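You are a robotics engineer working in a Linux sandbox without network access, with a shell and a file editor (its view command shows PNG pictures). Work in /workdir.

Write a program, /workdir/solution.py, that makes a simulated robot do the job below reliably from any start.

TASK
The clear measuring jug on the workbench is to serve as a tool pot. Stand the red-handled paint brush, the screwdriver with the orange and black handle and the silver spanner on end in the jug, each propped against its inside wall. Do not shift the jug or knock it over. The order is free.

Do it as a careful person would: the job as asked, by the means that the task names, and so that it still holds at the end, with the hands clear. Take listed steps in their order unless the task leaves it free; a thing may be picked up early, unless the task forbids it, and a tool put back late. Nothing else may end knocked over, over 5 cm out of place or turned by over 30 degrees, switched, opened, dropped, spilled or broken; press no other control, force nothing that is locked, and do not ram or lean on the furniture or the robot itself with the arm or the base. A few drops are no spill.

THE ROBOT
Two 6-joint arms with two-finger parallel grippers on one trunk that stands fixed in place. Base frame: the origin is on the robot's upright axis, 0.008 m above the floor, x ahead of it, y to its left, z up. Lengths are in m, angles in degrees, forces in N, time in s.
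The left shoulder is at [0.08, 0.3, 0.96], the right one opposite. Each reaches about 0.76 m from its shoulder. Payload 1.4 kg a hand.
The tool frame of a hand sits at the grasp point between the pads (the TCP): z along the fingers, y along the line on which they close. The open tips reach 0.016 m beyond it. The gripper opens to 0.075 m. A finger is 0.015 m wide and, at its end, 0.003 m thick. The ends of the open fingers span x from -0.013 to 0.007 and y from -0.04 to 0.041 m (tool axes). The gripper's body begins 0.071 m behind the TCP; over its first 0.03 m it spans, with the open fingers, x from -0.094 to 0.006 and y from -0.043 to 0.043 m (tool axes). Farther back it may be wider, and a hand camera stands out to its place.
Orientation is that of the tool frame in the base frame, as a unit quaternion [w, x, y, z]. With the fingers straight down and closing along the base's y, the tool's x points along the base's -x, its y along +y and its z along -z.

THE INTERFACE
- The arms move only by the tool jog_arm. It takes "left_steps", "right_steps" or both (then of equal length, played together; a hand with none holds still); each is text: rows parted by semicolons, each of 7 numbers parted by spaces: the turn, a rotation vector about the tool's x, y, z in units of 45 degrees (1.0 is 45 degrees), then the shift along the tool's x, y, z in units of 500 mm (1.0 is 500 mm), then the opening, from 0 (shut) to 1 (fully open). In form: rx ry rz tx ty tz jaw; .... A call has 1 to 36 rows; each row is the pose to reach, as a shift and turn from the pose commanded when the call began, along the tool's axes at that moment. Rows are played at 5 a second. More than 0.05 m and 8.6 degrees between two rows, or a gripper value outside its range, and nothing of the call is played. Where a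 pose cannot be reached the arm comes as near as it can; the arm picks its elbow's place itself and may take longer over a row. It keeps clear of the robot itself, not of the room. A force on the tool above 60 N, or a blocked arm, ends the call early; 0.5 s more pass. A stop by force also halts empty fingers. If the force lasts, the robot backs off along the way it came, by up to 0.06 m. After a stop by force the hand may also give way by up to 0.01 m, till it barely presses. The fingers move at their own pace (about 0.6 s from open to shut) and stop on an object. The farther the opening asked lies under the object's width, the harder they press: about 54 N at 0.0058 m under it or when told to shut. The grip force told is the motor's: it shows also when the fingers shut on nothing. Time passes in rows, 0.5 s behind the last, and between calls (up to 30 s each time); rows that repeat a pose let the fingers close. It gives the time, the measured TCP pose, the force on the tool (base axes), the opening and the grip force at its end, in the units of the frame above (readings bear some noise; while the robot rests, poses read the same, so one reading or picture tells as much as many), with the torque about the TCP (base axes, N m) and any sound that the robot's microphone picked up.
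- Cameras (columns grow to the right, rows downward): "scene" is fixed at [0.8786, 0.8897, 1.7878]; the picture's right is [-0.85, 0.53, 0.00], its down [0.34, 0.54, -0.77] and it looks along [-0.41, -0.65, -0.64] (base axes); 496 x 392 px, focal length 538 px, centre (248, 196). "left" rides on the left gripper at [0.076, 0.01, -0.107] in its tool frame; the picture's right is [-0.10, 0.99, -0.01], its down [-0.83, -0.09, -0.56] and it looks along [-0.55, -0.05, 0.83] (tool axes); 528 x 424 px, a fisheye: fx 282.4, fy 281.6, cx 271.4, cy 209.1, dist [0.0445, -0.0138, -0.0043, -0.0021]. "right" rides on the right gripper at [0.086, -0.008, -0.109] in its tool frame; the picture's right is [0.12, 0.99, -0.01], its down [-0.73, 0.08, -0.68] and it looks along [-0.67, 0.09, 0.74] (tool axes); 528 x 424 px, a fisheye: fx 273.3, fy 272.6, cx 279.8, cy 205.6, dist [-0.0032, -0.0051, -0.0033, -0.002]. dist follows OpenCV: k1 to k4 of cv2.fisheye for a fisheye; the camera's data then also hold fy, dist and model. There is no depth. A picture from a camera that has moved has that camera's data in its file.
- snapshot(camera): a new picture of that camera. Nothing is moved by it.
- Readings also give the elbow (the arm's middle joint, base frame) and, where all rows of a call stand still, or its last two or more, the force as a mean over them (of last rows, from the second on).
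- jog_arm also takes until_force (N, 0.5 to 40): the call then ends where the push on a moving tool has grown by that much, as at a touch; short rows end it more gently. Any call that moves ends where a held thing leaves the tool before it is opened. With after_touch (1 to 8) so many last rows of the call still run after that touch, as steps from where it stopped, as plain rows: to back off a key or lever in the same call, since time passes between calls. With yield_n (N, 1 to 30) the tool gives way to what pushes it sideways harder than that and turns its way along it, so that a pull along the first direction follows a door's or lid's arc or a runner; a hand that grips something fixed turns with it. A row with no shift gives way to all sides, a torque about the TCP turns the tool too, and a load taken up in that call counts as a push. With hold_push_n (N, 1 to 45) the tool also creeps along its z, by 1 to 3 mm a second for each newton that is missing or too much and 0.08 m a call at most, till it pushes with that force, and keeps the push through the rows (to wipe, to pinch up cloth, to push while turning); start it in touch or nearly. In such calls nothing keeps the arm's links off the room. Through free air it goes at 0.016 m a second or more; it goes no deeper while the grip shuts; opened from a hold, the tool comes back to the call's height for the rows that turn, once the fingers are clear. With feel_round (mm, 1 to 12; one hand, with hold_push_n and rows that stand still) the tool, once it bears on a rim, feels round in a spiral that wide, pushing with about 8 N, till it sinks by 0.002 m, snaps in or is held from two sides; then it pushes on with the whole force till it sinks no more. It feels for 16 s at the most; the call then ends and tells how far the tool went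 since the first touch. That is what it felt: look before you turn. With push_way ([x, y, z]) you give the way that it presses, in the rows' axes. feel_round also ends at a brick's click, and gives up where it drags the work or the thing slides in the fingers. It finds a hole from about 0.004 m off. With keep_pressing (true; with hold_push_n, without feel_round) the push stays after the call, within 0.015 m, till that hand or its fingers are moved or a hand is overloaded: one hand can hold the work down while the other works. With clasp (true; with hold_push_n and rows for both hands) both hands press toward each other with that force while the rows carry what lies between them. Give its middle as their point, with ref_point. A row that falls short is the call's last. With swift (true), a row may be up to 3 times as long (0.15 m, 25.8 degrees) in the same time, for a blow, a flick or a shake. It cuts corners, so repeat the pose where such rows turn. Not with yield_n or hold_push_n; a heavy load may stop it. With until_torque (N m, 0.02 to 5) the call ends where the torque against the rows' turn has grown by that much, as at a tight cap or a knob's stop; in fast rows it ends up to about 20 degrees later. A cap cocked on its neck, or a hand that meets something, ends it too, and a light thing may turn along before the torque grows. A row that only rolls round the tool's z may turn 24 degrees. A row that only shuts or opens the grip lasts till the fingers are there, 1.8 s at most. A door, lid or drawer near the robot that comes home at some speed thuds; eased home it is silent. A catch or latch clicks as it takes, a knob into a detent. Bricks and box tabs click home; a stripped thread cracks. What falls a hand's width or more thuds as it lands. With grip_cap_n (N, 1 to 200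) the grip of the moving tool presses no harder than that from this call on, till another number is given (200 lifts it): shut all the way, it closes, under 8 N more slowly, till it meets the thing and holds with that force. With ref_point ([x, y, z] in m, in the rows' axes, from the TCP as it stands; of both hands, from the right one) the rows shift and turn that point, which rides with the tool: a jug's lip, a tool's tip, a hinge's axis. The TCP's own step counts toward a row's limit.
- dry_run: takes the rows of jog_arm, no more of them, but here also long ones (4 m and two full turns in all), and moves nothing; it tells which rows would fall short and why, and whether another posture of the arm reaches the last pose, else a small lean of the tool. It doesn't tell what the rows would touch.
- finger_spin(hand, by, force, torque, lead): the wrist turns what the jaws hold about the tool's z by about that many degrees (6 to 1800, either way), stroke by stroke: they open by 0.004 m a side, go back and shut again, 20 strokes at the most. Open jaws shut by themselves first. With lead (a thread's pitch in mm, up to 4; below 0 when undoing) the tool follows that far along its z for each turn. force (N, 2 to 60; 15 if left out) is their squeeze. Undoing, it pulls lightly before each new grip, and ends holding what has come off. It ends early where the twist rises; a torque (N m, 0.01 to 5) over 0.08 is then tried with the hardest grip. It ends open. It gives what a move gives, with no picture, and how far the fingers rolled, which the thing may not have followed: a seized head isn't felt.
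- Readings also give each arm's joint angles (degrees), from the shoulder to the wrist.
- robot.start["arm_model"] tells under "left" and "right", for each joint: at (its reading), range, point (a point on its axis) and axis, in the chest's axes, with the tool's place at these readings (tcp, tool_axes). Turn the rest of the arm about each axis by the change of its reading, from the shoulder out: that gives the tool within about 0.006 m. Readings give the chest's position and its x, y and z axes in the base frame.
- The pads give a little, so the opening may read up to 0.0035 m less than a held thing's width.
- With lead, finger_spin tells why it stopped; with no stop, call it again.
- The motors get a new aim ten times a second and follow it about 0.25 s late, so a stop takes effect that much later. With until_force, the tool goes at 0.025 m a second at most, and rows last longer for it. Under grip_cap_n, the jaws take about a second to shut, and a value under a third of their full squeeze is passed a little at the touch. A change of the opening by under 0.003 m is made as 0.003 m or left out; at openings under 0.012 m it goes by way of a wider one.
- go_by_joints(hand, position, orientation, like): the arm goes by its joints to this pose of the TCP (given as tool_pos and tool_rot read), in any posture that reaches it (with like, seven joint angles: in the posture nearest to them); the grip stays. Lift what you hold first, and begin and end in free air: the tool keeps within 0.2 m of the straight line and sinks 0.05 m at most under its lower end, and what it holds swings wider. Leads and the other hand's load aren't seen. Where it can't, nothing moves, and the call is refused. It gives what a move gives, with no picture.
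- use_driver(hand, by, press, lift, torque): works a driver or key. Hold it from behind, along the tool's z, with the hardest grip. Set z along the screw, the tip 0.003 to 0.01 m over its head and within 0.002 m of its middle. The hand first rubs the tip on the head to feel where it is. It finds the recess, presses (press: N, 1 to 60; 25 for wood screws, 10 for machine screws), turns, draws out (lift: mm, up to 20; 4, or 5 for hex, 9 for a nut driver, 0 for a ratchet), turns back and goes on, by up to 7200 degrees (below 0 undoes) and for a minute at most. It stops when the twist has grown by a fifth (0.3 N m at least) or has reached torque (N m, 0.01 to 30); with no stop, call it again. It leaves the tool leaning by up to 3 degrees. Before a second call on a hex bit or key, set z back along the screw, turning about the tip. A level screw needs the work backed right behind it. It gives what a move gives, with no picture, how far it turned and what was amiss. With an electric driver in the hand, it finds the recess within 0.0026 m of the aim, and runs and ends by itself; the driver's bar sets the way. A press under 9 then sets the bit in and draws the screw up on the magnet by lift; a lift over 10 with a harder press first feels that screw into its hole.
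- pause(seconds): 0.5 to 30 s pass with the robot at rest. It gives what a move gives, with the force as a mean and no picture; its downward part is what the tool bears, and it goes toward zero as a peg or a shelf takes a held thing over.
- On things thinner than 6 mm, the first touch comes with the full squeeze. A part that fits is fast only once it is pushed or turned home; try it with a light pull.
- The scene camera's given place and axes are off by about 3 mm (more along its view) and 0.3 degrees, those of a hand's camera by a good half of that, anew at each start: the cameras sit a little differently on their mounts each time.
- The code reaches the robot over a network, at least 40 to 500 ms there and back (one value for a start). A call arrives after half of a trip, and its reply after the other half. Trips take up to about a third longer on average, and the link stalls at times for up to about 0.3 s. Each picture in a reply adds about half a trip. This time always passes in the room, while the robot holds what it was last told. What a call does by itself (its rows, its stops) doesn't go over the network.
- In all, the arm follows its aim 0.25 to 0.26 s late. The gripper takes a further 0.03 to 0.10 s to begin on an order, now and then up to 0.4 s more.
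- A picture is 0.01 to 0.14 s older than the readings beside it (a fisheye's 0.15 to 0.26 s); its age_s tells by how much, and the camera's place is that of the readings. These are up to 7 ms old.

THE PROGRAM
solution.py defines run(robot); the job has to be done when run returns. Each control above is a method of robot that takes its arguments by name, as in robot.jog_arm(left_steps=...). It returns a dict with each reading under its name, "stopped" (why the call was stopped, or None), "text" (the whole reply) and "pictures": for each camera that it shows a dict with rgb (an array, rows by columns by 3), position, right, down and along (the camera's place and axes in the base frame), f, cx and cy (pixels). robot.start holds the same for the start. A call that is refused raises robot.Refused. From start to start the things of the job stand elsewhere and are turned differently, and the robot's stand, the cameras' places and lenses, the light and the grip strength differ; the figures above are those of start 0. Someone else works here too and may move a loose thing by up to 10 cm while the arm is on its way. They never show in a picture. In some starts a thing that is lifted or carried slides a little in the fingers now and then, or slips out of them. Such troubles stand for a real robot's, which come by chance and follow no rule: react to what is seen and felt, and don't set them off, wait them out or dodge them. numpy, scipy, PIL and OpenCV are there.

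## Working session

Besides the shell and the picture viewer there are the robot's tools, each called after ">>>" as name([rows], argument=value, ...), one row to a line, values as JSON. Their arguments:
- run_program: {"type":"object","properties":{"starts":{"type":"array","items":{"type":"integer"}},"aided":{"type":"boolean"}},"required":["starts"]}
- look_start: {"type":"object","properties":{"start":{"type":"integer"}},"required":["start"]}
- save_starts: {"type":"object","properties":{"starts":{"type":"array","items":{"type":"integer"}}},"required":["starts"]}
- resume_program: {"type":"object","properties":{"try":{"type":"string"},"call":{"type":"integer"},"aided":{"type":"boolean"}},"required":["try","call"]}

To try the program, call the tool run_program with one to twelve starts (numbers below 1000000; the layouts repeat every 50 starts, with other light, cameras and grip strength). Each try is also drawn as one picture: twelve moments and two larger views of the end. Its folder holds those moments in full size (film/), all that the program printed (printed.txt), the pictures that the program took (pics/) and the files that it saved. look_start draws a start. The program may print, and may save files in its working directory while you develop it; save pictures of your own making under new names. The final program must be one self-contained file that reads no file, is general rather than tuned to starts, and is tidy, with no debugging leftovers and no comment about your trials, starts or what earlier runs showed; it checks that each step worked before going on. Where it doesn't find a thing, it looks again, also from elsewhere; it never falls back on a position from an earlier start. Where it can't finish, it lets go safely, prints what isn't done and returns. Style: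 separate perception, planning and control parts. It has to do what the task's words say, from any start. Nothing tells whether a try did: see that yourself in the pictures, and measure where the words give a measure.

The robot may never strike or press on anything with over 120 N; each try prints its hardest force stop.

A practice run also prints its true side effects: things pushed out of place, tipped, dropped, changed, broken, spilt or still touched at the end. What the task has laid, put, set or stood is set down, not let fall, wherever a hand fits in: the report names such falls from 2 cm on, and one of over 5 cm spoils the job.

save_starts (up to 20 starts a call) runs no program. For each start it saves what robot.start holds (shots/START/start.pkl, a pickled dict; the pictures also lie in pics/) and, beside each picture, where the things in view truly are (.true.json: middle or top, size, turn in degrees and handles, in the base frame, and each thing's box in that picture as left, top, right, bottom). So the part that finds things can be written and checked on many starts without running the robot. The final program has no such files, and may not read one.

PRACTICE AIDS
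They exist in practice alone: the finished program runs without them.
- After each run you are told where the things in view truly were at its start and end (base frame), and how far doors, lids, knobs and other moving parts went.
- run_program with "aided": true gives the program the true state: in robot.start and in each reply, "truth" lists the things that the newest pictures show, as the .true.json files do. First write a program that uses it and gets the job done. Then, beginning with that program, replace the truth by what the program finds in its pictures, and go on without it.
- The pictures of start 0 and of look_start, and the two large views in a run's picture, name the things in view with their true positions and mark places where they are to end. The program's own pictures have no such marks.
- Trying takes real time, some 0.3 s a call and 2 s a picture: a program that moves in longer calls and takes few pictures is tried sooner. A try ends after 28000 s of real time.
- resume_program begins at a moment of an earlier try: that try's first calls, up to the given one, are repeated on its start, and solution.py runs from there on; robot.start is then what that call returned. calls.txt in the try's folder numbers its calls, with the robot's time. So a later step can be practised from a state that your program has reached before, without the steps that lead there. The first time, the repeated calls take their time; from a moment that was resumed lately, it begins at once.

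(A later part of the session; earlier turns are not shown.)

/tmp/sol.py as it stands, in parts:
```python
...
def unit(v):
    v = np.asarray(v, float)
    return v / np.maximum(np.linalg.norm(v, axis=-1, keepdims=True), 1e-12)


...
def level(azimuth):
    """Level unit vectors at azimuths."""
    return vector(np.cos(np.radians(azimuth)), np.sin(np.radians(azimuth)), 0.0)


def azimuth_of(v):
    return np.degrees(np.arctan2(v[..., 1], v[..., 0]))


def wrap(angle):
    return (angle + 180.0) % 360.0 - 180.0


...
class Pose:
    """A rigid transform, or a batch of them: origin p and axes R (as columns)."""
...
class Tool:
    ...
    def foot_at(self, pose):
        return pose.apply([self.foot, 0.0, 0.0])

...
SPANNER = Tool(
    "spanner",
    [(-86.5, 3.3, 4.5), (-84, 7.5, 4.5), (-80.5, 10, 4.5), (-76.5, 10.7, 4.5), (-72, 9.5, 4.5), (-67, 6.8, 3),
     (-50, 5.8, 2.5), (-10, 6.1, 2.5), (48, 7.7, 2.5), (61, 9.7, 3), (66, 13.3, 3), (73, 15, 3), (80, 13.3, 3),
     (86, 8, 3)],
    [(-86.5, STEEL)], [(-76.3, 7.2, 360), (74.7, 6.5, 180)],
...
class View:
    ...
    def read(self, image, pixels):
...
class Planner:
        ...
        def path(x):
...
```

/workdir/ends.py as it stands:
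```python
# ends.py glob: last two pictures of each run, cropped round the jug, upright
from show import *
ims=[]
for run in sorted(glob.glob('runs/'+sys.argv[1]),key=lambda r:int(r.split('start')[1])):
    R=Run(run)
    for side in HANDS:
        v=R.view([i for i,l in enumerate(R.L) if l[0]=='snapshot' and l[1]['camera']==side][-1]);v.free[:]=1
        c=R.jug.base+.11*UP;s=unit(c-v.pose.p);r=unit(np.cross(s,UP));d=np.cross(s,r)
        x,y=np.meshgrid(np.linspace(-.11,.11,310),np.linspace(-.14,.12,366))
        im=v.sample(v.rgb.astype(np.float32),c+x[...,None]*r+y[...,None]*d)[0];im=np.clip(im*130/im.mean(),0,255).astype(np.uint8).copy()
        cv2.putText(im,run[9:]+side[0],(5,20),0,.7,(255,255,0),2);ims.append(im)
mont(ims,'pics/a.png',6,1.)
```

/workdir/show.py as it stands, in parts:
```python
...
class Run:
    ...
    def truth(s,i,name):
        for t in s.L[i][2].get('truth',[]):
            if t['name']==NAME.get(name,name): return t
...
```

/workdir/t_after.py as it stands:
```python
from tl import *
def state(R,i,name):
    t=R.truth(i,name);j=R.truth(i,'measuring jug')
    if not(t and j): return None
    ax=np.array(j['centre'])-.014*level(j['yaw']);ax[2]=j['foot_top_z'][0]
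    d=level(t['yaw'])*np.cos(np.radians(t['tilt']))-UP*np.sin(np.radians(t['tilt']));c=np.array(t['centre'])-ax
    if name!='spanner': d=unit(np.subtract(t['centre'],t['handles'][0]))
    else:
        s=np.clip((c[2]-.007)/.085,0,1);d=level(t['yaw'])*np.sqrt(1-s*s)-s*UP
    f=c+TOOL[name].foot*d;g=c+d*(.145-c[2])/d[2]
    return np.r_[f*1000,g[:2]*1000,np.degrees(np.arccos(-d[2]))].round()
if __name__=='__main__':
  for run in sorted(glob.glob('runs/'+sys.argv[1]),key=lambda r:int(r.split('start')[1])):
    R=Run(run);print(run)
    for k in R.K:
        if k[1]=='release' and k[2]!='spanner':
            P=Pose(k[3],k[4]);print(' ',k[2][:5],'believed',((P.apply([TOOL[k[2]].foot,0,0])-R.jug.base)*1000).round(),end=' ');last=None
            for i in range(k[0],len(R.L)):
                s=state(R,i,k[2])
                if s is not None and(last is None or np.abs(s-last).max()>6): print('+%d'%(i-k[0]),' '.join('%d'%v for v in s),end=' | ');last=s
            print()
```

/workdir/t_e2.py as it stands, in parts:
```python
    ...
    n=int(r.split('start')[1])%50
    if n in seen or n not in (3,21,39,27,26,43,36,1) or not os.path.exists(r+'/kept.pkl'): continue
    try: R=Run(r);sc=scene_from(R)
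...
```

>>> run_program(starts=[43,93,143,193], aided=true)

```text
start 43: the program ran to its end; ended at 775 s after 485 calls; force stops 0; side effects: none; picture: runs/027_start43/film.png
truly, at the start (base frame, m): paint brush middle [0.641, -0.141, 0.868], turned -74.0 degrees; measuring jug middle [0.585, 0.106, 0.932], turned 27.0 degrees; cross screwdriver middle [0.52, -0.229, 0.875], turned -90.0 degrees; spanner middle [0.712, 0.237, 0.864], turned -163.0 degrees; thick screw middle [0.768, 0.317, 0.863], turned -6.0 degrees; pine block middle [0.786, -0.286, 0.882], turned -101.0 degrees; thick screw middle [0.778, 0.413, 0.863], turned 2.0 degrees; sanding block middle [0.795, 0.114, 0.875], turned 2.0 degrees
truly, at the end (base frame, m): paint brush middle [0.549, 0.067, 0.969], turned 61.0 degrees; measuring jug middle [0.585, 0.106, 0.932], turned 28.0 degrees; cross screwdriver middle [0.598, 0.091, 0.964], turned 172.0 degrees; spanner middle [0.554, 0.103, 0.935], turned 48.0 degrees; steel plate middle [0.822, -0.091, 0.864], turned -94.0 degrees; sanding block middle [0.795, 0.114, 0.875], turned 2.0 degrees; pine block middle [0.787, -0.286, 0.882], turned -101.0 degrees; thick screw middle [0.768, 0.317, 0.863], turned -6.0 degrees
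truly, parts that move: driver chuck turns from 0 (shut) to 360 (open) degrees: 0 at the start, 0 to 0 on the way, 0 at the end; right started screw slides from 0 (shut) to 22 (open) mm: 0 at the start, 0 to 0 on the way, 0 at the end; driver trigger slides from 0 (shut) to 7 (open) mm: -0 at the start, -0 to -0 on the way, -0 at the end; right workbench drawer slides from 0 (shut) to 515 (open) mm: 0 at the start, 0 to 0 on the way, 0 at the end; bench grinder switch turns from -7 (shut) to 7 (open) degrees: -7 at the start, -7 to -7 on the way, -7 at the end; driver pack gauge button slides from 0 (shut) to 2 (open) mm: -0 at the start, -0 to -0 on the way, -0 at the end; bench grinder wheels turns from 0 (shut) to 180 (open) degrees: 0 at the start, 0 to 0 on the way, 0 at the end; middle workbench drawer slides from 0 (shut) to 515 (open) mm: 0 at the start, 0 to 0 on the way, 0 at the end
screwdriver: the right arm was stopped (stopped in row 9 (right hand): the held thing left the tool; the commanded pose is now the measured one)
screwdriver: the right arm was stopped (stopped in row 10 (right hand): the held thing left the tool; the commanded pose is now the measured one)
paint brush: the right arm was stopped (stopped in row 5 (right hand): the held thing left the tool; the commanded pose is now the measured one)
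All three tools stand in the jug

start 93: the program ran to its end; ended at 553 s after 388 calls; force stops 0; side effects: none; picture: runs/027_start93/film.png
truly, at the start (base frame, m): paint brush middle [0.641, -0.141, 0.868], turned -74.0 degrees; measuring jug middle [0.585, 0.106, 0.932], turned 27.0 degrees; cross screwdriver middle [0.52, -0.229, 0.875], turned -90.0 degrees; spanner middle [0.712, 0.237, 0.864], turned -163.0 degrees; thick screw middle [0.768, 0.317, 0.863], turned -6.0 degrees; thick screw middle [0.778, 0.413, 0.863], turned 2.0 degrees; pine block middle [0.786, -0.286, 0.882], turned -101.0 degrees; sanding block middle [0.795, 0.114, 0.875], turned 2.0 degrees
truly, at the end (base frame, m): paint brush middle [0.555, 0.067, 0.97], turned 57.0 degrees; measuring jug middle [0.588, 0.108, 0.932], turned 26.0 degrees; cross screwdriver middle [0.601, 0.091, 0.964], turned 168.0 degrees; spanner middle [0.548, 0.133, 0.949], turned -58.0 degrees; steel plate middle [0.822, -0.091, 0.864], turned -94.0 degrees; sanding block middle [0.795, 0.114, 0.875], turned 2.0 degrees; pine block middle [0.786, -0.286, 0.882], turned -101.0 degrees; thick screw middle [0.768, 0.317, 0.863], turned -6.0 degrees
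truly, parts that move: driver chuck turns from 0 (shut) to 360 (open) degrees: 0 at the start, 0 to 0 on the way, 0 at the end; driver trigger slides from 0 (shut) to 7 (open) mm: -0 at the start, -0 to -0 on the way, -0 at the end; right workbench drawer slides from 0 (shut) to 515 (open) mm: 0 at the start, 0 to 0 on the way, 0 at the end; driver pack gauge button slides from 0 (shut) to 2 (open) mm: -0 at the start, -0 to -0 on the way, -0 at the end; bench grinder switch turns from -7 (shut) to 7 (open) degrees: -7 at the start, -7 to -7 on the way, -7 at the end; bench grinder wheels turns from 0 (shut) to 180 (open) degrees: 0 at the start, 0 to 0 on the way, 0 at the end; middle workbench drawer slides from 0 (shut) to 515 (open) mm: 0 at the start, 0 to 0 on the way, 0 at the end; right started screw slides from 0 (shut) to 22 (open) mm: 0 at the start, 0 to 0 on the way, 0 at the end
spanner: the left arm was stopped (stopped in row 8 (left hand): the held thing left the tool; the commanded pose is now the measured one)
spanner: the left arm was stopped (stopped in row 4 (left hand): the held thing left the tool; the commanded pose is now the measured one)
All three tools stand in the jug

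start 143: the program ran to its end; ended at 560 s after 343 calls; force stops 0; side effects: none; picture: runs/027_start143/film.png
truly, at the start (base frame, m): paint brush middle [0.641, -0.141, 0.868], turned -74.0 degrees; measuring jug middle [0.585, 0.106, 0.932], turned 27.0 degrees; cross screwdriver middle [0.52, -0.229, 0.875], turned -90.0 degrees; spanner middle [0.712, 0.237, 0.864], turned -163.0 degrees; thick screw middle [0.768, 0.317, 0.863], turned -6.0 degrees; thick screw middle [0.778, 0.413, 0.863], turned 2.0 degrees; pine block middle [0.786, -0.286, 0.882], turned -101.0 degrees; sanding block middle [0.795, 0.114, 0.875], turned 2.0 degrees
truly, at the end (base frame, m): paint brush middle [0.554, 0.07, 0.967], turned 61.0 degrees; measuring jug middle [0.587, 0.107, 0.932], turned 27.0 degrees; cross screwdriver middle [0.602, 0.093, 0.964], turned 166.0 degrees; spanner middle [0.561, 0.103, 0.935], turned 41.0 degrees; steel plate middle [0.822, -0.091, 0.864], turned -94.0 degrees; sanding block middle [0.795, 0.114, 0.875], turned 2.0 degrees; pine block middle [0.786, -0.286, 0.882], turned -101.0 degrees
truly, parts that move: driver chuck turns from 0 (shut) to 360 (open) degrees: 0 at the start, 0 to 0 on the way, 0 at the end; driver trigger slides from 0 (shut) to 7 (open) mm: -0 at the start, -0 to -0 on the way, -0 at the end; right workbench drawer slides from 0 (shut) to 515 (open) mm: 0 at the start, 0 to 0 on the way, 0 at the end; bench grinder switch turns from -7 (shut) to 7 (open) degrees: -7 at the start, -7 to -7 on the way, -7 at the end; driver pack gauge button slides from 0 (shut) to 2 (open) mm: -0 at the start, -0 to -0 on the way, -0 at the end; bench grinder wheels turns from 0 (shut) to 180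 (open) degrees: 0 at the start, 0 to 0 on the way, 0 at the end; middle workbench drawer slides from 0 (shut) to 515 (open) mm: 0 at the start, 0 to 0 on the way, 0 at the end; right started screw slides from 0 (shut) to 22 (open) mm: 0 at the start, 0 to 0 on the way, 0 at the end
All three tools stand in the jug

start 193: the program ran to its end; ended at 462 s after 339 calls; force stops 0; side effects: none; picture: runs/027_start193/film.png
truly, at the start (base frame, m): paint brush middle [0.641, -0.141, 0.868], turned -74.0 degrees; measuring jug middle [0.585, 0.106, 0.932], turned 27.0 degrees; cross screwdriver middle [0.52, -0.229, 0.875], turned -90.0 degrees; spanner middle [0.712, 0.237, 0.864], turned -163.0 degrees; thick screw middle [0.768, 0.317, 0.863], turned -6.0 degrees; pine block middle [0.786, -0.286, 0.882], turned -101.0 degrees; thick screw middle [0.778, 0.413, 0.863], turned 2.0 degrees; sanding block middle [0.795, 0.114, 0.875], turned 2.0 degrees
truly, at the end (base frame, m): paint brush middle [0.55, 0.067, 0.969], turned 54.0 degrees; measuring jug middle [0.586, 0.106, 0.932], turned 28.0 degrees; cross screwdriver middle [0.601, 0.091, 0.965], turned 172.0 degrees; spanner middle [0.547, 0.135, 0.95], turned -60.0 degrees; steel plate middle [0.822, -0.091, 0.864], turned -94.0 degrees; sanding block middle [0.795, 0.114, 0.875], turned 2.0 degrees; pine block middle [0.786, -0.286, 0.882], turned -101.0 degrees; thick screw middle [0.768, 0.317, 0.863], turned -6.0 degrees
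truly, parts that move: driver chuck turns from 0 (shut) to 360 (open) degrees: 0 at the start, 0 to 0 on the way, 0 at the end; right started screw slides from 0 (shut) to 22 (open) mm: 0 at the start, 0 to 0 on the way, 0 at the end; driver trigger slides from 0 (shut) to 7 (open) mm: -0 at the start, -0 to -0 on the way, -0 at the end; right workbench drawer slides from 0 (shut) to 515 (open) mm: 0 at the start, 0 to 0 on the way, 0 at the end; driver pack gauge button slides from 0 (shut) to 2 (open) mm: -0 at the start, -0 to -0 on the way, -0 at the end; bench grinder switch turns from -7 (shut) to 7 (open) degrees: -7 at the start, -7 to -7 on the way, -7 at the end; bench grinder wheels turns from 0 (shut) to 180 (open) degrees: 0 at the start, 0 to 0 on the way, 0 at the end; middle workbench drawer slides from 0 (shut) to 515 (open) mm: 0 at the start, 0 to 0 on the way, 0 at the end
All three tools stand in the jug
```

```bash
cd /workdir && python t_fin.py '027*'; python ends.py '027*'; cat t_fin.py; grep -hE '\] (stand|standing) spanner' runs/027*/notes.txt; python tl.py '027_start143' | tail -22
```

```text
027_43 sc f(-3,-7) g36@-14 L16 > f(-5,-5) g39@-14 L18 > f(-5,-5) g39@-14 L18 | pa L12 > f(-6,-3) g51@-125 L18 | sp L9 > f(16,42) g64@-147 L37
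027_93 sc f(-1,-6) g38@-16 L15 > f(-1,-6) g38@-16 L15 > f(-1,-6) g39@-19 L16 | pa L15 > f(-3,-7) g51@-120 L17 | sp L12 > f(-15,12) g56@129 L15
027_143 sc f(4,-5) g37@-10 L13 > f(4,-5) g37@-10 L13 > f(2,-2) g39@-14 L15 | pa L15 > f(0,4) g51@-123 L21 | sp L12 > f(25,36) g61@-148 L37
027_193 sc f(2,-5) g39@-14 L15 > f(2,-5) g39@-14 L15 > f(2,-5) g39@-14 L15 | pa L14 > f(-3,-5) g52@-126 L18 | sp L0 > f(-17,20) g56@125 L12
# final state of each tool: foot (r, az), gate (r, az), lean; screwdriver also at release
from t_after import *
def fmt(s,name):
    if s is None: return '?'
    return 'f(%d,%d) g%d@%d L%d'%(s[0],s[1],np.hypot(s[3],s[4]),np.degrees(np.arctan2(s[4],s[3])),s[5])
for run in sorted(glob.glob('runs/'+sys.argv[1]),key=lambda r:int(r.split('start')[1])):
    R=Run(run);out=[]
    for k in R.K:
        if k[1]=='release':
            S=[s for s in (state(R,i,k[2]) for i in range(k[0],len(R.L))) if s is not None]
            if S: out.append(k[2][:2]+' '+('%s > %s > '%(fmt(S[0],k[2]),fmt(S[min(3,len(S)-1)],k[2])) if k[2]=='screwdriver' else 'L%d > '%S[0][5])+fmt(S[-1],k[2]))
    print(run[5:].replace('start',''),' | '.join(out))
[309] stand spanner [ -0.019   0.023  -0.016   0.021  -0.056  -0.023 121.711 121.542] [0.   0.   0.06 0.   0.04 0.02 0.   0.  ] [0.   0.24 0.43 0.01 0.   0.   0.   0.  ]
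[343] standing spanner [ -0.038   0.022  -0.032   0.044 152.88   -0.006] [0.1  0.12 0.12 0.09 0.05]
[343] standing spanner [  0.028  -0.011   0.045  -0.025 297.758   0.002] [0.2  0.21 0.19 0.21 0.02]
[311] stand spanner [ -0.018   0.02   -0.014   0.018  -0.081   0.086 122.119 122.499] [0.   0.   0.   0.   0.11 0.   0.   0.  ] [0.   0.09 0.29 0.01 0.   0.   0.   0.  ]
[339] standing spanner [ -0.02    0.022  -0.029   0.043 141.446  -0.   ] [0.25 0.24 0.11 0.15 0.25]
[450] stand spanner [ -0.016   0.025  -0.001   0.024   0.023   0.076 119.053 118.889] [0.   0.   0.02 0.   0.1  0.   0.   0.01] [0.   0.18 0.42 0.05 0.   0.   0.   0.  ]
[453] stand spanner [ -0.013   0.025  -0.005   0.027  -0.179   0.164 110.58  110.671] [0.   0.   0.01 0.   0.14 0.   0.   0.02] [0.   0.1  0.36 0.04 0.02 0.   0.   0.  ]
[485] standing spanner [  0.006  -0.008  -0.006  -0.058 242.48   -0.002] [0.08 0.11 0.08 0.09 0.01]
[485] standing spanner [  0.038  -0.005   0.05   -0.019 302.921   0.002] [0.08 0.27 0.15 0.15 0.  ]
[331] stand spanner [ -0.019   0.018  -0.012   0.02   -0.002   0.005 125.18  122.145] [0.   0.   0.   0.   0.08 0.   0.   0.  ] [0.   0.06 0.24 0.   0.   0.01 0.   0.  ]
[356] stand spanner [ -0.017   0.017  -0.015   0.017  -0.024   0.111 122.651 115.052] [0.   0.   0.   0.   0.13 0.   0.   0.  ] [0.   0.05 0.2  0.   0.   0.   0.   0.01]
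[388] standing spanner [ -0.016   0.019  -0.031   0.043 136.902  -0.001] [0.27 0.23 0.21 0.1  0.27]
== runs/027_start143
100 held screwdriver [-0.1 -0.1 1.4 -3. 0.5 0.6 2.2] 0.64 [0.3671]
103 held screwdriver [ 0.1 -0.5 0.1 0.2 0.4 0.2 2.8] 0.63 [0.3577]
107 held screwdriver [ 0. 0.5 0.1 0.2 -0.6 0.8 3.2] 0.56 [0.3097]
111 held screwdriver [-0.1 0.3 -1.3 -0.1 -0.3 0.3 2.8] 0.57 [0.3316]
114 JUG [2. 1. 0.] tilt 0
118 release screwdriver foot over floor -7, centre err [2. 5. 3.]
199 held paint brush [-0.2 -0.1 1.7 -0.9 -1.5 1. 1. ] 0.68 [0.4141]
204 held paint brush [-0.4 -0.1 -0. 1. 0.1 -0.7 1.6] 0.69 [0.4131]
211 held paint brush [ 0.4 0.1 -0.1 -0.8 -0. -0.5 1.8] 0.73 [0.4148]
215 held paint brush [-0.1 0. -0.1 0.2 -0. -0. 2.9] 0.69 [0.3793]
224 release paint brush foot over floor 0, centre err [ 6. -2.  4.]
313 held spanner [-0.6 -1.5 2.8 -1.4 -0.9 0.6 0.3] 0.41 [0.271]
318 held spanner [-1.2 0.2 0.8 1.4 -0.1 0. 0.7] 0.36 [0.2416]
323 held spanner [ 0.2 -0.1 -0.4 -2.2 0.1 -0.2 -1.7] 0.43 [0.2416]
326 held spanner [ 1.1 -0.2 -0.2 -0.6 0.2 2. -2.5] 0.39 [0.246]
337 release spanner foot over floor -4, centre err [ 5. -4.  2.]
```

View /workdir/pics/a.png

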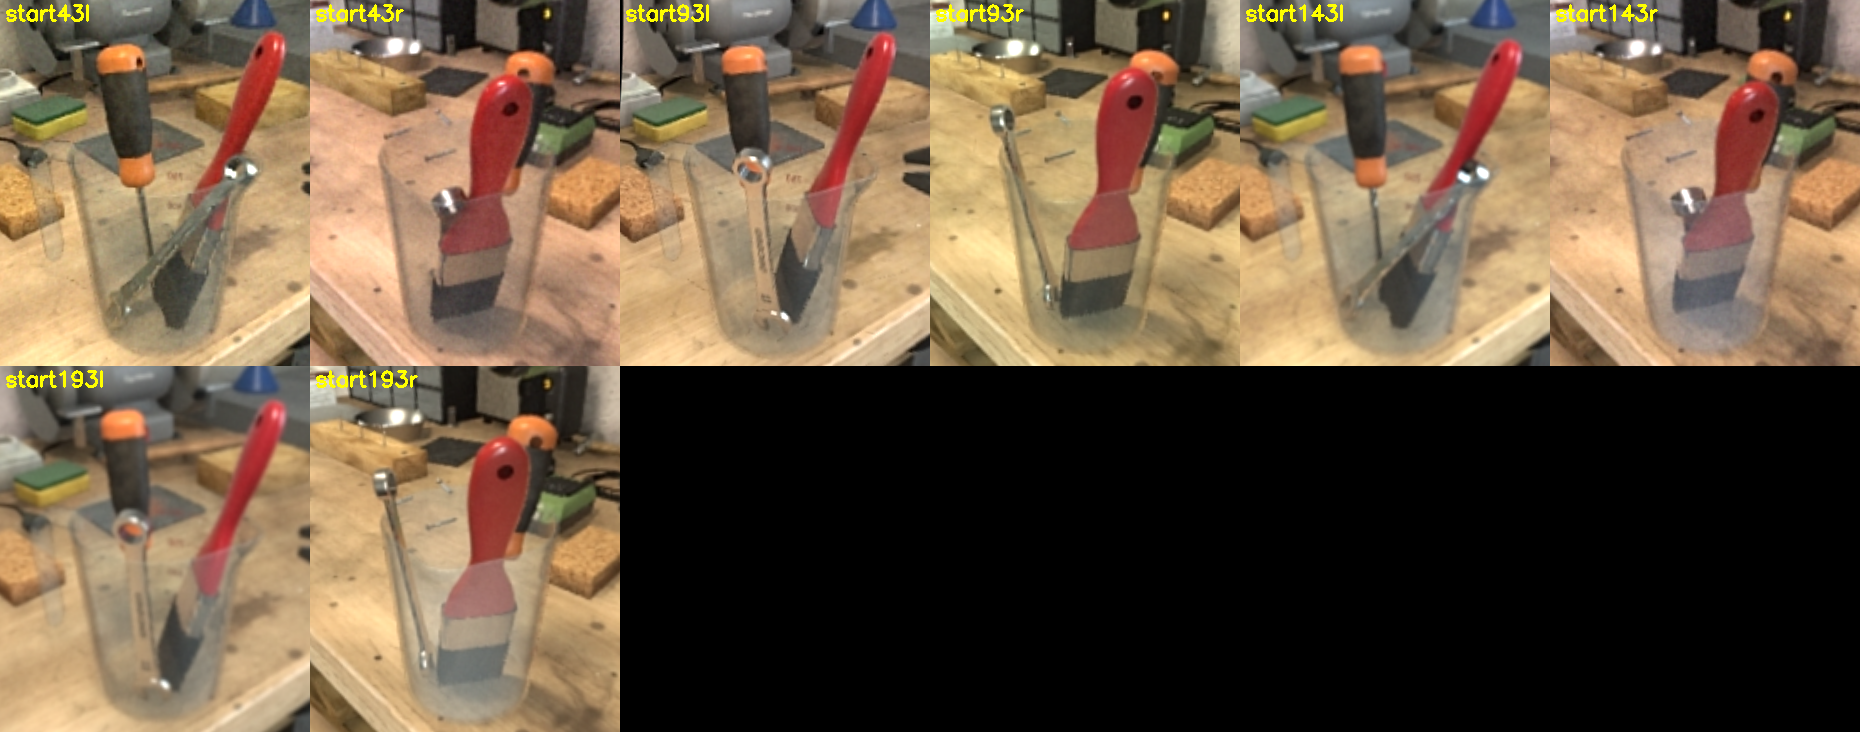

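```bash
cd /workdir && cat t_after.py | head -40; cat > t_rel.py <<'EOF'
from t_after import *
name=sys.argv[2]
for run in sorted(glob.glob('runs/'+sys.argv[1]),key=lambda r:int(r.split('start')[1])):
    R=Run(run);print(run)
    for k in R.K:
        if k[1]=='release' and k[2]==name:
            for i in range(k[0]-12,min(k[0]+6,len(R.L))):
                s=state(R,i,name);n,kw,o=R.L[i]
                side='left' if 'left_steps' in kw else 'right'
                if s is not None: print(' ',i,'*' if i==k[0] else ' ',n,np.round(s).astype(int),o.get(side+'_grip_width'),o.get(side+'_tool_pos'))
EOF
python t_rel.py '027*[14]43' spanner; python t_rel.py '027_start43' spanner
```

```text
from tl import *
def state(R,i,name):
    t=R.truth(i,name);j=R.truth(i,'measuring jug')
    if not(t and j): return None
    ax=np.array(j['centre'])-.014*level(j['yaw']);ax[2]=j['foot_top_z'][0]
    d=level(t['yaw'])*np.cos(np.radians(t['tilt']))-UP*np.sin(np.radians(t['tilt']));c=np.array(t['centre'])-ax
    if name!='spanner': d=unit(np.subtract(t['centre'],t['handles'][0]))
    else:
        s=np.clip((c[2]-.007)/.085,0,1);d=level(t['yaw'])*np.sqrt(1-s*s)-s*UP
    f=c+TOOL[name].foot*d;g=c+d*(.145-c[2])/d[2]
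    return np.r_[f*1000,g[:2]*1000,np.degrees(np.arccos(-d[2]))].round()
if __name__=='__main__':
  for run in sorted(glob.glob('runs/'+sys.argv[1]),key=lambda r:int(r.split('start')[1])):
    R=Run(run);print(run)
    for k in R.K:
        if k[1]=='release' and k[2]!='spanner':
            P=Pose(k[3],k[4]);print(' ',k[2][:5],'believed',((P.apply([TOOL[k[2]].foot,0,0])-R.jug.base)*1000).round(),end=' ');last=None
            for i in range(k[0],len(R.L)):
                s=state(R,i,k[2])
                if s is not None and(last is None or np.abs(s-last).max()>6): print('+%d'%(i-k[0]),' '.join('%d'%v for v in s),end=' | ');last=s
            print()
runs/027_start143
  325   snapshot [-23  24  27 -23  24   0] None None
  326   snapshot [-23  24  27 -23  24   0] None None
  327   jog_arm [-28  34   9 -28  34   0] 0.0182 [0.5408, 0.1522, 1.0375]
  328   jog_arm [-27  34  12 -27  34   0] 0.0182 [0.5396, 0.1535, 1.0399]
  329   jog_arm [-27  34  10 -27  34   0] 0.0182 [0.5394, 0.1533, 1.0381]
  330   jog_arm [-28  34   8 -28  34   0] 0.0182 [0.5382, 0.1534, 1.0357]
  331   jog_arm [-28  34   7 -28  34   0] 0.0182 [0.5381, 0.1528, 1.0346]
  332   jog_arm [-27  34   7 -27  34   0] 0.0182 [0.5383, 0.1533, 1.0342]
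  333   jog_arm [-27  34   6 -27  34   0] 0.0181 [0.5378, 0.1535, 1.0331]
  334   jog_arm [-17  18   6 -33  45  12] 0.0181 [0.5372, 0.1535, 1.0318]
  335   jog_arm [-15  19   6 -32  45  12] 0.0181 [0.5373, 0.1535, 1.0314]
  336   jog_arm [-14  19   6 -32  44  12] 0.0181 [0.5385, 0.1533, 1.0311]
  337 * jog_arm [-14  19   6 -32  44  12] 0.0181 [0.5384, 0.1533, 1.0312]
  338   jog_arm [-14  22   6 -35  44  12] 0.0251 [0.5384, 0.1533, 1.0312]
  339   jog_arm [-14  24   6 -40  40  12] 0.0382 [0.5384, 0.1533, 1.0312]
  340   jog_arm [ 25  36   6 -53 -32  37] 0.0381 [0.5088, 0.2137, 1.056]
  341   jog_arm [ 25  36   6 -53 -32  37] 0.0022 [0.3954, 0.1785, 1.1028]
  342   snapshot [ 25  36   6 -53 -32  37] None None
runs/027_start43
  467   jog_arm [-9 38 22 -9 38  0] 0.018 [0.5639, 0.1441, 1.0492]
  468   jog_arm [-8 35 22 -8 35  0] 0.018 [0.5641, 0.1418, 1.0489]
  469   snapshot [-8 35 22 -8 35  0] None None
  470   snapshot [-8 35 22 -8 35  0] None None
  471   jog_arm [-19  28   6 -13  49   9] 0.018 [0.5536, 0.157, 1.032]
  472   jog_arm [-17  40   7 -17  40   0] 0.018 [0.5524, 0.1566, 1.0331]
  473   jog_arm [-16  39   8 -16  39   0] 0.018 [0.552, 0.1564, 1.0347]
  474   jog_arm [-17  39   6 -17  39   0] 0.018 [0.5513, 0.1564, 1.0322]
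  475   jog_arm [-10  26   6 -18  46   9] 0.018 [0.552, 0.1557, 1.0305]
  476   jog_arm [ -9  26   6 -18  46   9] 0.018 [0.552, 0.1558, 1.0302]
  477   jog_arm [ -8  26   6 -19  45   9] 0.018 [0.5515, 0.1553, 1.0301]
  478   jog_arm [ -8  26   6 -19  45   9] 0.018 [0.5512, 0.1556, 1.0299]
  479 * jog_arm [ -8  26   6 -19  45   9] 0.018 [0.5512, 0.1554, 1.0299]
  480   jog_arm [ -7  27   6 -25  51  12] 0.0249 [0.5502, 0.1554, 1.0287]
  481   jog_arm [ -6  28   6 -30  47  12] 0.0381 [0.5502, 0.1554, 1.0287]
  482   jog_arm [ 16  42   6 -54 -35  37] 0.0381 [0.5284, 0.2207, 1.0608]
  483   jog_arm [ 16  42   6 -54 -35  37] 0.0021 [0.3954, 0.1855, 1.0961]
  484   snapshot [ 16  42   6 -54 -35  37] None None
```

```bash
cd /workdir && for r in 016 017 018 020 021 022; do python t_fin.py "$r*" 2>/dev/null | sed -E 's/ sc [^|]*\|//' ; done
```

```text
016_22 pa L14 > f(2,-4) g49@-101 L18 | sp L9 > f(-11,20) g54@123 L12
016_24 pa L11 > f(-1,-11) g58@-109 L19 | sp L12 > f(-9,15) g55@126 L15
016_28 pa L15 > f(4,-5) g49@-104 L18 | sp L12 > f(-11,13) g55@126 L15
016_29 pa L15 > f(12,33) g50@-114 L31 | sp L12 > f(-20,4) g57@152 L15
016_30 pa L9 > f(5,-3) g49@-92 L18 | sp L12 > f(-6,18) g56@119 L15
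016_31 pa L10 > f(2,-8) g48@-109 L17 | sp L12 > f(-10,15) g55@117 L15
016_32 pa L12 > f(2,-11) g48@-103 L15 | sp L12 > f(-5,16) g54@113 L15
016_34 pa L13 > f(-1,-5) g49@-110 L17 | sp L0 > f(-13,15) g56@119 L15
017_29 pa L15 > f(5,30) g51@-123 L30 | sp L15 > f(-26,3) g54@159 L12 | sc f(48,-8) g34@-10 L6 > f(55,-12) g16@142 L28 > f(55,-12) g16@142 L28
017_36 pa L14 > f(-3,-2) g50@-135 L18 | sp L12 > f(-9,24) g56@109 L12
017_37 pa L11 > f(0,-13) g57@-98 L18 | sp L15 > f(-10,12) g53@121 L15
017_38 pa L11 > f(2,-14) g50@-95 L15 | sp L15 > f(-11,12) g54@117 L15
017_51 pa L11 > f(3,-15) g49@-91 L14 | sp L12 > f(-8,18) g56@128 L15
017_54 pa L10 > f(-4,-15) g51@-109 L15 | sp L15 > f(-13,12) g54@120 L15
017_56 pa L10 > f(-3,-18) g49@-107 L12 | sp L15 > f(-12,10) g59@127 L18
017_57 pa L11 > f(-8,-12) g48@-112 L14 | sp L12 > f(-10,18) g64@110 L18
018_29 pa L13 > f(13,23) g49@-107 L28 | sp L12 > f(-19,4) g55@150 L15
018_58 pa L10 > f(1,-16) g48@-102 L13 | sp L12 > f(-13,17) g52@122 L12
018_59 pa L12 > f(11,18) g56@-108 L29 | sp L12 > f(-25,-1) g52@162 L12
018_60 pa L11 > f(0,-10) g50@-102 L16 | sp L15 > f(-7,10) g56@120 L18
018_63 pa L12 > f(-5,-9) g49@-115 L16 | sp L15 > f(-16,14) g57@122 L15
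018_64 pa L11 > f(7,6) g48@-95 L22 | sp L0 > f(-15,19) g54@118 L12
018_65 pa L11 > f(-5,-13) g50@-102 L14 | sp L12 > f(-13,12) g55@126 L15
018_67 pa L12 > f(-4,-13) g48@-105 L14 | sp L15 > f(-10,15) g55@117 L15
020_100 pa L12 > f(1,-11) g49@-107 L16 | sp L12 > f(-13,13) g54@118 L15
020_102 pa L10 > f(4,-16) g51@-91 L14 | sp L12 > f(-16,10) g55@132 L15
020_103 pa L14 > f(-1,-4) g48@-122 L18 | sp L0 > f(-16,15) g59@118 L15
021_71 pa L14 > f(13,28) g48@-110 L29 | sp L12 > f(-19,3) g55@152 L15
021_77 pa L12 > f(7,0) g48@-100 L20 | sp L0 > f(-18,18) g54@119 L12
021_82 pa L10 > f(2,-20) g49@-94 L12 | sp L12 > f(-9,14) g53@131 L15
021_88 pa L12 > f(1,-13) g50@-101 L15 | sp L12 > f(-11,15) g56@125 L15
021_105 pa L15 > f(29,11) g46@-125 L28 | sp L0 > f(-25,11) g57@142 L12
021_121 pa L16 > f(0,0) g48@-149 L19
021_135 pa L11 > f(1,-13) g50@-101 L15 | sp L15 > f(-11,12) g53@125 L15
021_153 pa L15 > f(0,-2) g49@-123 L19 | sp L0 > f(-28,8) g58@151 L12
022_89 pa L11 > f(2,-13) g49@-95 L15 | sp L12 > f(-8,12) g58@125 L18
022_121 pa L15 > f(3,3) g48@-120 L21 | sp L12 > f(-10,16) g56@120 L15
022_171 pa L13 > f(14,16) g48@-104 L26 | sp L12 > f(-18,1) g54@157 L15
022_203 pa L13 > f(-8,-10) g49@-127 L15 | sp L0 > f(-16,15) g58@121 L15
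```

```bash
cd /workdir && cat > t_bias.py <<'EOF'
from t_after import *
import re
for run in sorted(sum([glob.glob('runs/%s*'%p) for p in sys.argv[1:]],[])):
    if not os.path.exists(run+'/kept.pkl'): continue
    R=Run(run);N=open(run+'/notes.txt').read()
    for k in R.K:
        if k[1]=='release' and k[2]=='spanner':
            x=np.array(re.findall(r'\] stand spanner \[([^\]]*)\]',N)[-1].split(),float);sec=x[6]
            P=Pose(k[3],k[4]);t=SPANNER
            B=np.array([level(sec),level(sec+90)])
            oh=unit(P.R@[t.balance-t.foot,-t.toe,0]);ls=np.degrees(np.arcsin(B@oh))
            T=[R.truth(i,'spanner') for i in (k[0],k[0]+1,k[0]+2,k[0]+3)]
            if not all(T): continue
            j=R.truth(k[0],'measuring jug');ax=np.array(j['centre'])-.014*level(j['yaw'])
            c=[1000*B@(np.array(q['centre'])-ax) for q in T]
            print(run[5:].replace('start',''),'sec %d'%sec,'bel lean/skew',ls.round(1),'foot',(1000*B@(t.foot_at(P)-R.jug.base)).round(),'face %d'%wrap(azimuth_of(P.R[:,2])-sec),'c',c[0].round(),'moves',*[(a-c[0]).round().astype(int) for a in c[1:]],'yaw',[int(wrap(q['yaw']+180-sec)) for q in T])
EOF
python t_bias.py 016 017 018 020 021 022 023 027
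```

```text
016_22 sec 120 bel lean/skew [10.2  2.9] foot [21. -2.] face -2 c [35. -1.] moves [6 2] [6 2] [6 2] yaw [4, 7, 7, 7]
016_24 sec 123 bel lean/skew [11.9  2.1] foot [17.  0.] face -10 c [36.  1.] moves [4 1] [4 1] [4 1] yaw [5, 6, 6, 6]
016_28 sec 124 bel lean/skew [12.5  1.5] foot [15.  3.] face -10 c [36.  0.] moves [3 1] [3 1] [3 1] yaw [-1, 0, 0, 0]
016_29 sec 153 bel lean/skew [10.   0.3] foot [21.  5.] face 1 c [39.  2.] moves [3 0] [3 0] [3 0] yaw [-10, -9, -9, -9]
016_30 sec 123 bel lean/skew [10.4  1.7] foot [20.  1.] face -3 c [38. -5.] moves [4 0] [4 0] [4 0] yaw [4, 2, 2, 2]
016_31 sec 116 bel lean/skew [11.   1.3] foot [19.  3.] face -3 c [36.  1.] moves [4 0] [4 0] [4 0] yaw [-4, -3, -3, -3]
016_32 sec 114 bel lean/skew [13.3  1.5] foot [13.  3.] face -4 c [34. -1.] moves [ 5 -1] [ 5 -1] [ 5 -1] yaw [3, 1, 1, 1]
016_34 sec 114 bel lean/skew [10.9  1. ] foot [20.  5.] face -7 c [40.  4.] moves [2 1] [2 1] [2 1] yaw [0, 0, 0, 0]
017_29 sec 158 bel lean/skew [10.7 -0.2] foot [20.  7.] face 0 c [40.  2.] moves [1 0] [1 0] [1 0] yaw [-12, -10, -10, -10]
017_36 sec 106 bel lean/skew [8.8 1.7] foot [23. -1.] face 0 c [41.  2.] moves [3 1] [3 1] [3 1] yaw [0, 2, 2, 2]
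017_37 sec 121 bel lean/skew [12.4  1.3] foot [14.  2.] face -2 c [34. -0.] moves [4 1] [4 1] [4 1] yaw [-5, -3, -3, -3]
017_38 sec 120 bel lean/skew [12.4  1.4] foot [15.  1.] face -4 c [36. -1.] moves [3 1] [3 1] [3 1] yaw [-10, -9, -9, -9]
017_51 sec 123 bel lean/skew [11.7  2.2] foot [17.  0.] face -1 c [36. -2.] moves [5 0] [4 4] [5 4] yaw [2, 5, 16, 12]
017_54 sec 116 bel lean/skew [12.7  1.5] foot [15.  2.] face -10 c [38.  6.] moves [1 0] [1 0] [1 0] yaw [-3, -2, -2, -2]
017_56 sec 125 bel lean/skew [12.3  1.6] foot [17.  3.] face -10 c [36.  2.] moves [5 0] [5 0] [5 0] yaw [-2, -2, -2, -2]
017_57 sec 113 bel lean/skew [12.2  1.5] foot [15.  1.] face -1 c [37.  2.] moves [ 9 -2] [10 -3] [10 -3] yaw [0, -4, -6, -6]
018_29 sec 151 bel lean/skew [10.7  0.2] foot [20.  4.] face -2 c [36.  3.] moves [ 4 -1] [ 4 -1] [ 4 -1] yaw [-11, -9, -9, -9]
018_58 sec 122 bel lean/skew [12.4  1. ] foot [15.  3.] face -3 c [37.  0.] moves [3 1] [3 1] [3 1] yaw [-5, -3, -3, -3]
018_59 sec 163 bel lean/skew [10.3 -0.6] foot [21.  7.] face 0 c [39.  3.] moves [2 0] [2 0] [2 0] yaw [-19, -16, -16, -16]
018_60 sec 117 bel lean/skew [12.   2.2] foot [17.  1.] face -6 c [36.  2.] moves [3 1] [3 1] [3 1] yaw [0, 1, 1, 1]
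018_63 sec 119 bel lean/skew [10.8  1. ] foot [19.  3.] face -6 c [39.  4.] moves [4 0] [4 0] [4 0] yaw [-8, -6, -6, -6]
018_64 sec 120 bel lean/skew [9.5 1.3] foot [24.  3.] face -3 c [39.  1.] moves [ 3 -1] [ 3 -1] [ 3 -1] yaw [-11, -9, -9, -9]
018_65 sec 125 bel lean/skew [12.3  1.3] foot [14.  1.] face -3 c [38.  2.] moves [2 0] [2 0] [2 0] yaw [-3, -3, -3, -3]
018_67 sec 118 bel lean/skew [12.5  1.2] foot [16.  2.] face -6 c [37.  0.] moves [4 0] [4 0] [4 0] yaw [-2, -2, -2, -2]
020_100 sec 116 bel lean/skew [11.3  1.5] foot [18.  3.] face -7 c [35.  4.] moves [4 0] [4 0] [4 0] yaw [-5, -5, -5, -5]
020_102 sec 131 bel lean/skew [10.7  1.2] foot [19.  3.] face -6 c [36.  2.] moves [4 0] [4 0] [4 0] yaw [-8, -6, -6, -6]
020_103 sec 116 bel lean/skew [9.2 1.2] foot [24.  3.] face -3 c [39.  4.] moves [4 0] [4 0] [4 0] yaw [-11, -9, -9, -9]
020_111 sec 118 bel lean/skew [13.4  1.5] foot [13.  3.] face -6 c [38.  2.] moves [3 1] [3 1] [3 1] yaw [-1, 0, 0, 0]
020_118 sec 121 bel lean/skew [11.9  1.2] foot [16.  2.] face -6 c [40.  0.] moves [ 4 -1] [ 4 -1] [ 4 -1] yaw [2, 0, 0, 0]
020_119 sec 132 bel lean/skew [8.8 0.9] foot [23.  2.] face 6 c [39.  2.] moves [3 2] [3 2] [3 2] yaw [-9, -4, -4, -4]
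020_121 sec 154 bel lean/skew [8.5 0.5] foot [24.  4.] face 0 c [38.  0.] moves [ 5 -1] [ 5 -2] [ 5 -2] yaw [-5, -8, -10, -10]
020_127 sec 116 bel lean/skew [13.   1.9] foot [15.  2.] face -7 c [36.  4.] moves [1 0] [1 0] [1 0] yaw [0, 1, 1, 1]
020_133 sec 121 bel lean/skew [9.4 0.6] foot [23.  4.] face 3 c [37.  3.] moves [4 1] [4 1] [4 1] yaw [-13, -7, -7, -7]
020_139 sec 121 bel lean/skew [13.4  2.3] foot [15.  0.] face -8 c [35.  5.] moves [4 0] [4 0] [4 0] yaw [2, 4, 4, 4]
021_105 sec 145 bel lean/skew [14.4 -0.4] foot [6. 5.] face -16 c [42. -0.] moves [4 0] [4 0] [4 0] yaw [-13, -15, -15, -15]
021_135 sec 119 bel lean/skew [11.7  1.5] foot [18.  3.] face -5 c [36.  5.] moves [2 0] [2 0] [2 0] yaw [0, 1, 1, 1]
021_153 sec 149 bel lean/skew [8.9 0.2] foot [25.  6.] face -2 c [42.  3.] moves [4 0] [4 0] [4 0] yaw [-14, -11, -11, -11]
021_71 sec 150 bel lean/skew [9.8 0.8] foot [22.  3.] face -1 c [36.  3.] moves [4 0] [4 0] [4 0] yaw [-10, -8, -8, -8]
021_77 sec 117 bel lean/skew [9.5 0.6] foot [23.  5.] face -2 c [39.  4.] moves [ 3 -1] [ 3 -1] [ 3 -1] yaw [-8, -10, -10, -10]
021_82 sec 129 bel lean/skew [12.8  1.8] foot [14.  1.] face -13 c [33.  0.] moves [6 1] [6 1] [6 1] yaw [5, 5, 5, 5]
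021_88 sec 120 bel lean/skew [11.7  1.8] foot [18.  1.] face -3 c [38.  2.] moves [2 2] [3 3] [3 3] yaw [-1, 4, 4, 4]
022_121 sec 119 bel lean/skew [8.5 2.5] foot [26.  1.] face 1 c [39.  0.] moves [3 1] [3 1] [3 1] yaw [-5, 0, 0, 0]
022_171 sec 156 bel lean/skew [11.5 -0. ] foot [17.  5.] face 0 c [34.  2.] moves [5 0] [5 0] [5 0] yaw [-15, -9, -9, -9]
022_203 sec 114 bel lean/skew [9.5 1.1] foot [23.  4.] face -1 c [36.  6.] moves [8 2] [8 2] [8 2] yaw [-5, 0, 0, 0]
022_89 sec 122 bel lean/skew [12.7  1.8] foot [14.  2.] face -3 c [35.  1.] moves [6 1] [6 1] [6 1] yaw [0, 4, 4, 4]
023_151 sec 120 bel lean/skew [9.8 2.7] foot [22. -1.] face 0 c [40. -2.] moves [3 2] [3 5] [2 6] yaw [2, 7, 19, 20]
023_154 sec 118 bel lean/skew [11.3  1.5] foot [18.  1.] face -9 c [37. -1.] moves [4 0] [4 0] [4 0] yaw [-1, 1, 1, 1]
023_156 sec 165 bel lean/skew [10.8 -0.4] foot [19.  8.] face 0 c [41.  5.] moves [1 0] [1 0] [1 0] yaw [-15, -14, -14, -14]
023_162 sec 115 bel lean/skew [11.7  0.7] foot [17.  4.] face -2 c [43.  4.] moves [ 4 -2] [ 4 -2] [ 4 -2] yaw [-6, -9, -9, -9]
023_166 sec 119 bel lean/skew [12.5  1. ] foot [14.  3.] face -9 c [36.  1.] moves [ 3 -1] [ 3 -1] [ 3 -1] yaw [-8, -7, -7, -7]
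023_170 sec 124 bel lean/skew [12.4  1. ] foot [15.  3.] face -6 c [36.  2.] moves [5 0] [5 0] [5 0] yaw [-5, -3, -3, -3]
023_172 sec 125 bel lean/skew [9.  2.7] foot [25.  0.] face 0 c [39.  3.] moves [4 2] [3 5] [3 4] yaw [3, 8, 19, 15]
023_173 sec 120 bel lean/skew [12.2  0.7] foot [16.  5.] face -1 c [41.  3.] moves [ 1 -1] [ 1 -1] [ 1 -1] yaw [-8, -8, -8, -8]
027_143 sec 121 bel lean/skew [7.9 2.2] foot [27.  1.] face 0 c [42.  3.] moves [2 1] [2 5] [-33   7] yaw [4, 10, 26, 99]
027_193 sec 122 bel lean/skew [8.5 1.1] foot [25.  4.] face 0 c [42.  3.] moves [3 1] [3 1] [3 1] yaw [-5, -2, -2, -2]
027_43 sec 110 bel lean/skew [8.2 2.3] foot [25.  0.] face 0 c [40.  0.] moves [5 1] [4 5] [-30  16] yaw [11, 15, 31, 117]
027_93 sec 122 bel lean/skew [10.   0.9] foot [22.  4.] face -7 c [36.  5.] moves [5 2] [5 2] [5 2] yaw [-4, 0, 0, 0]
```

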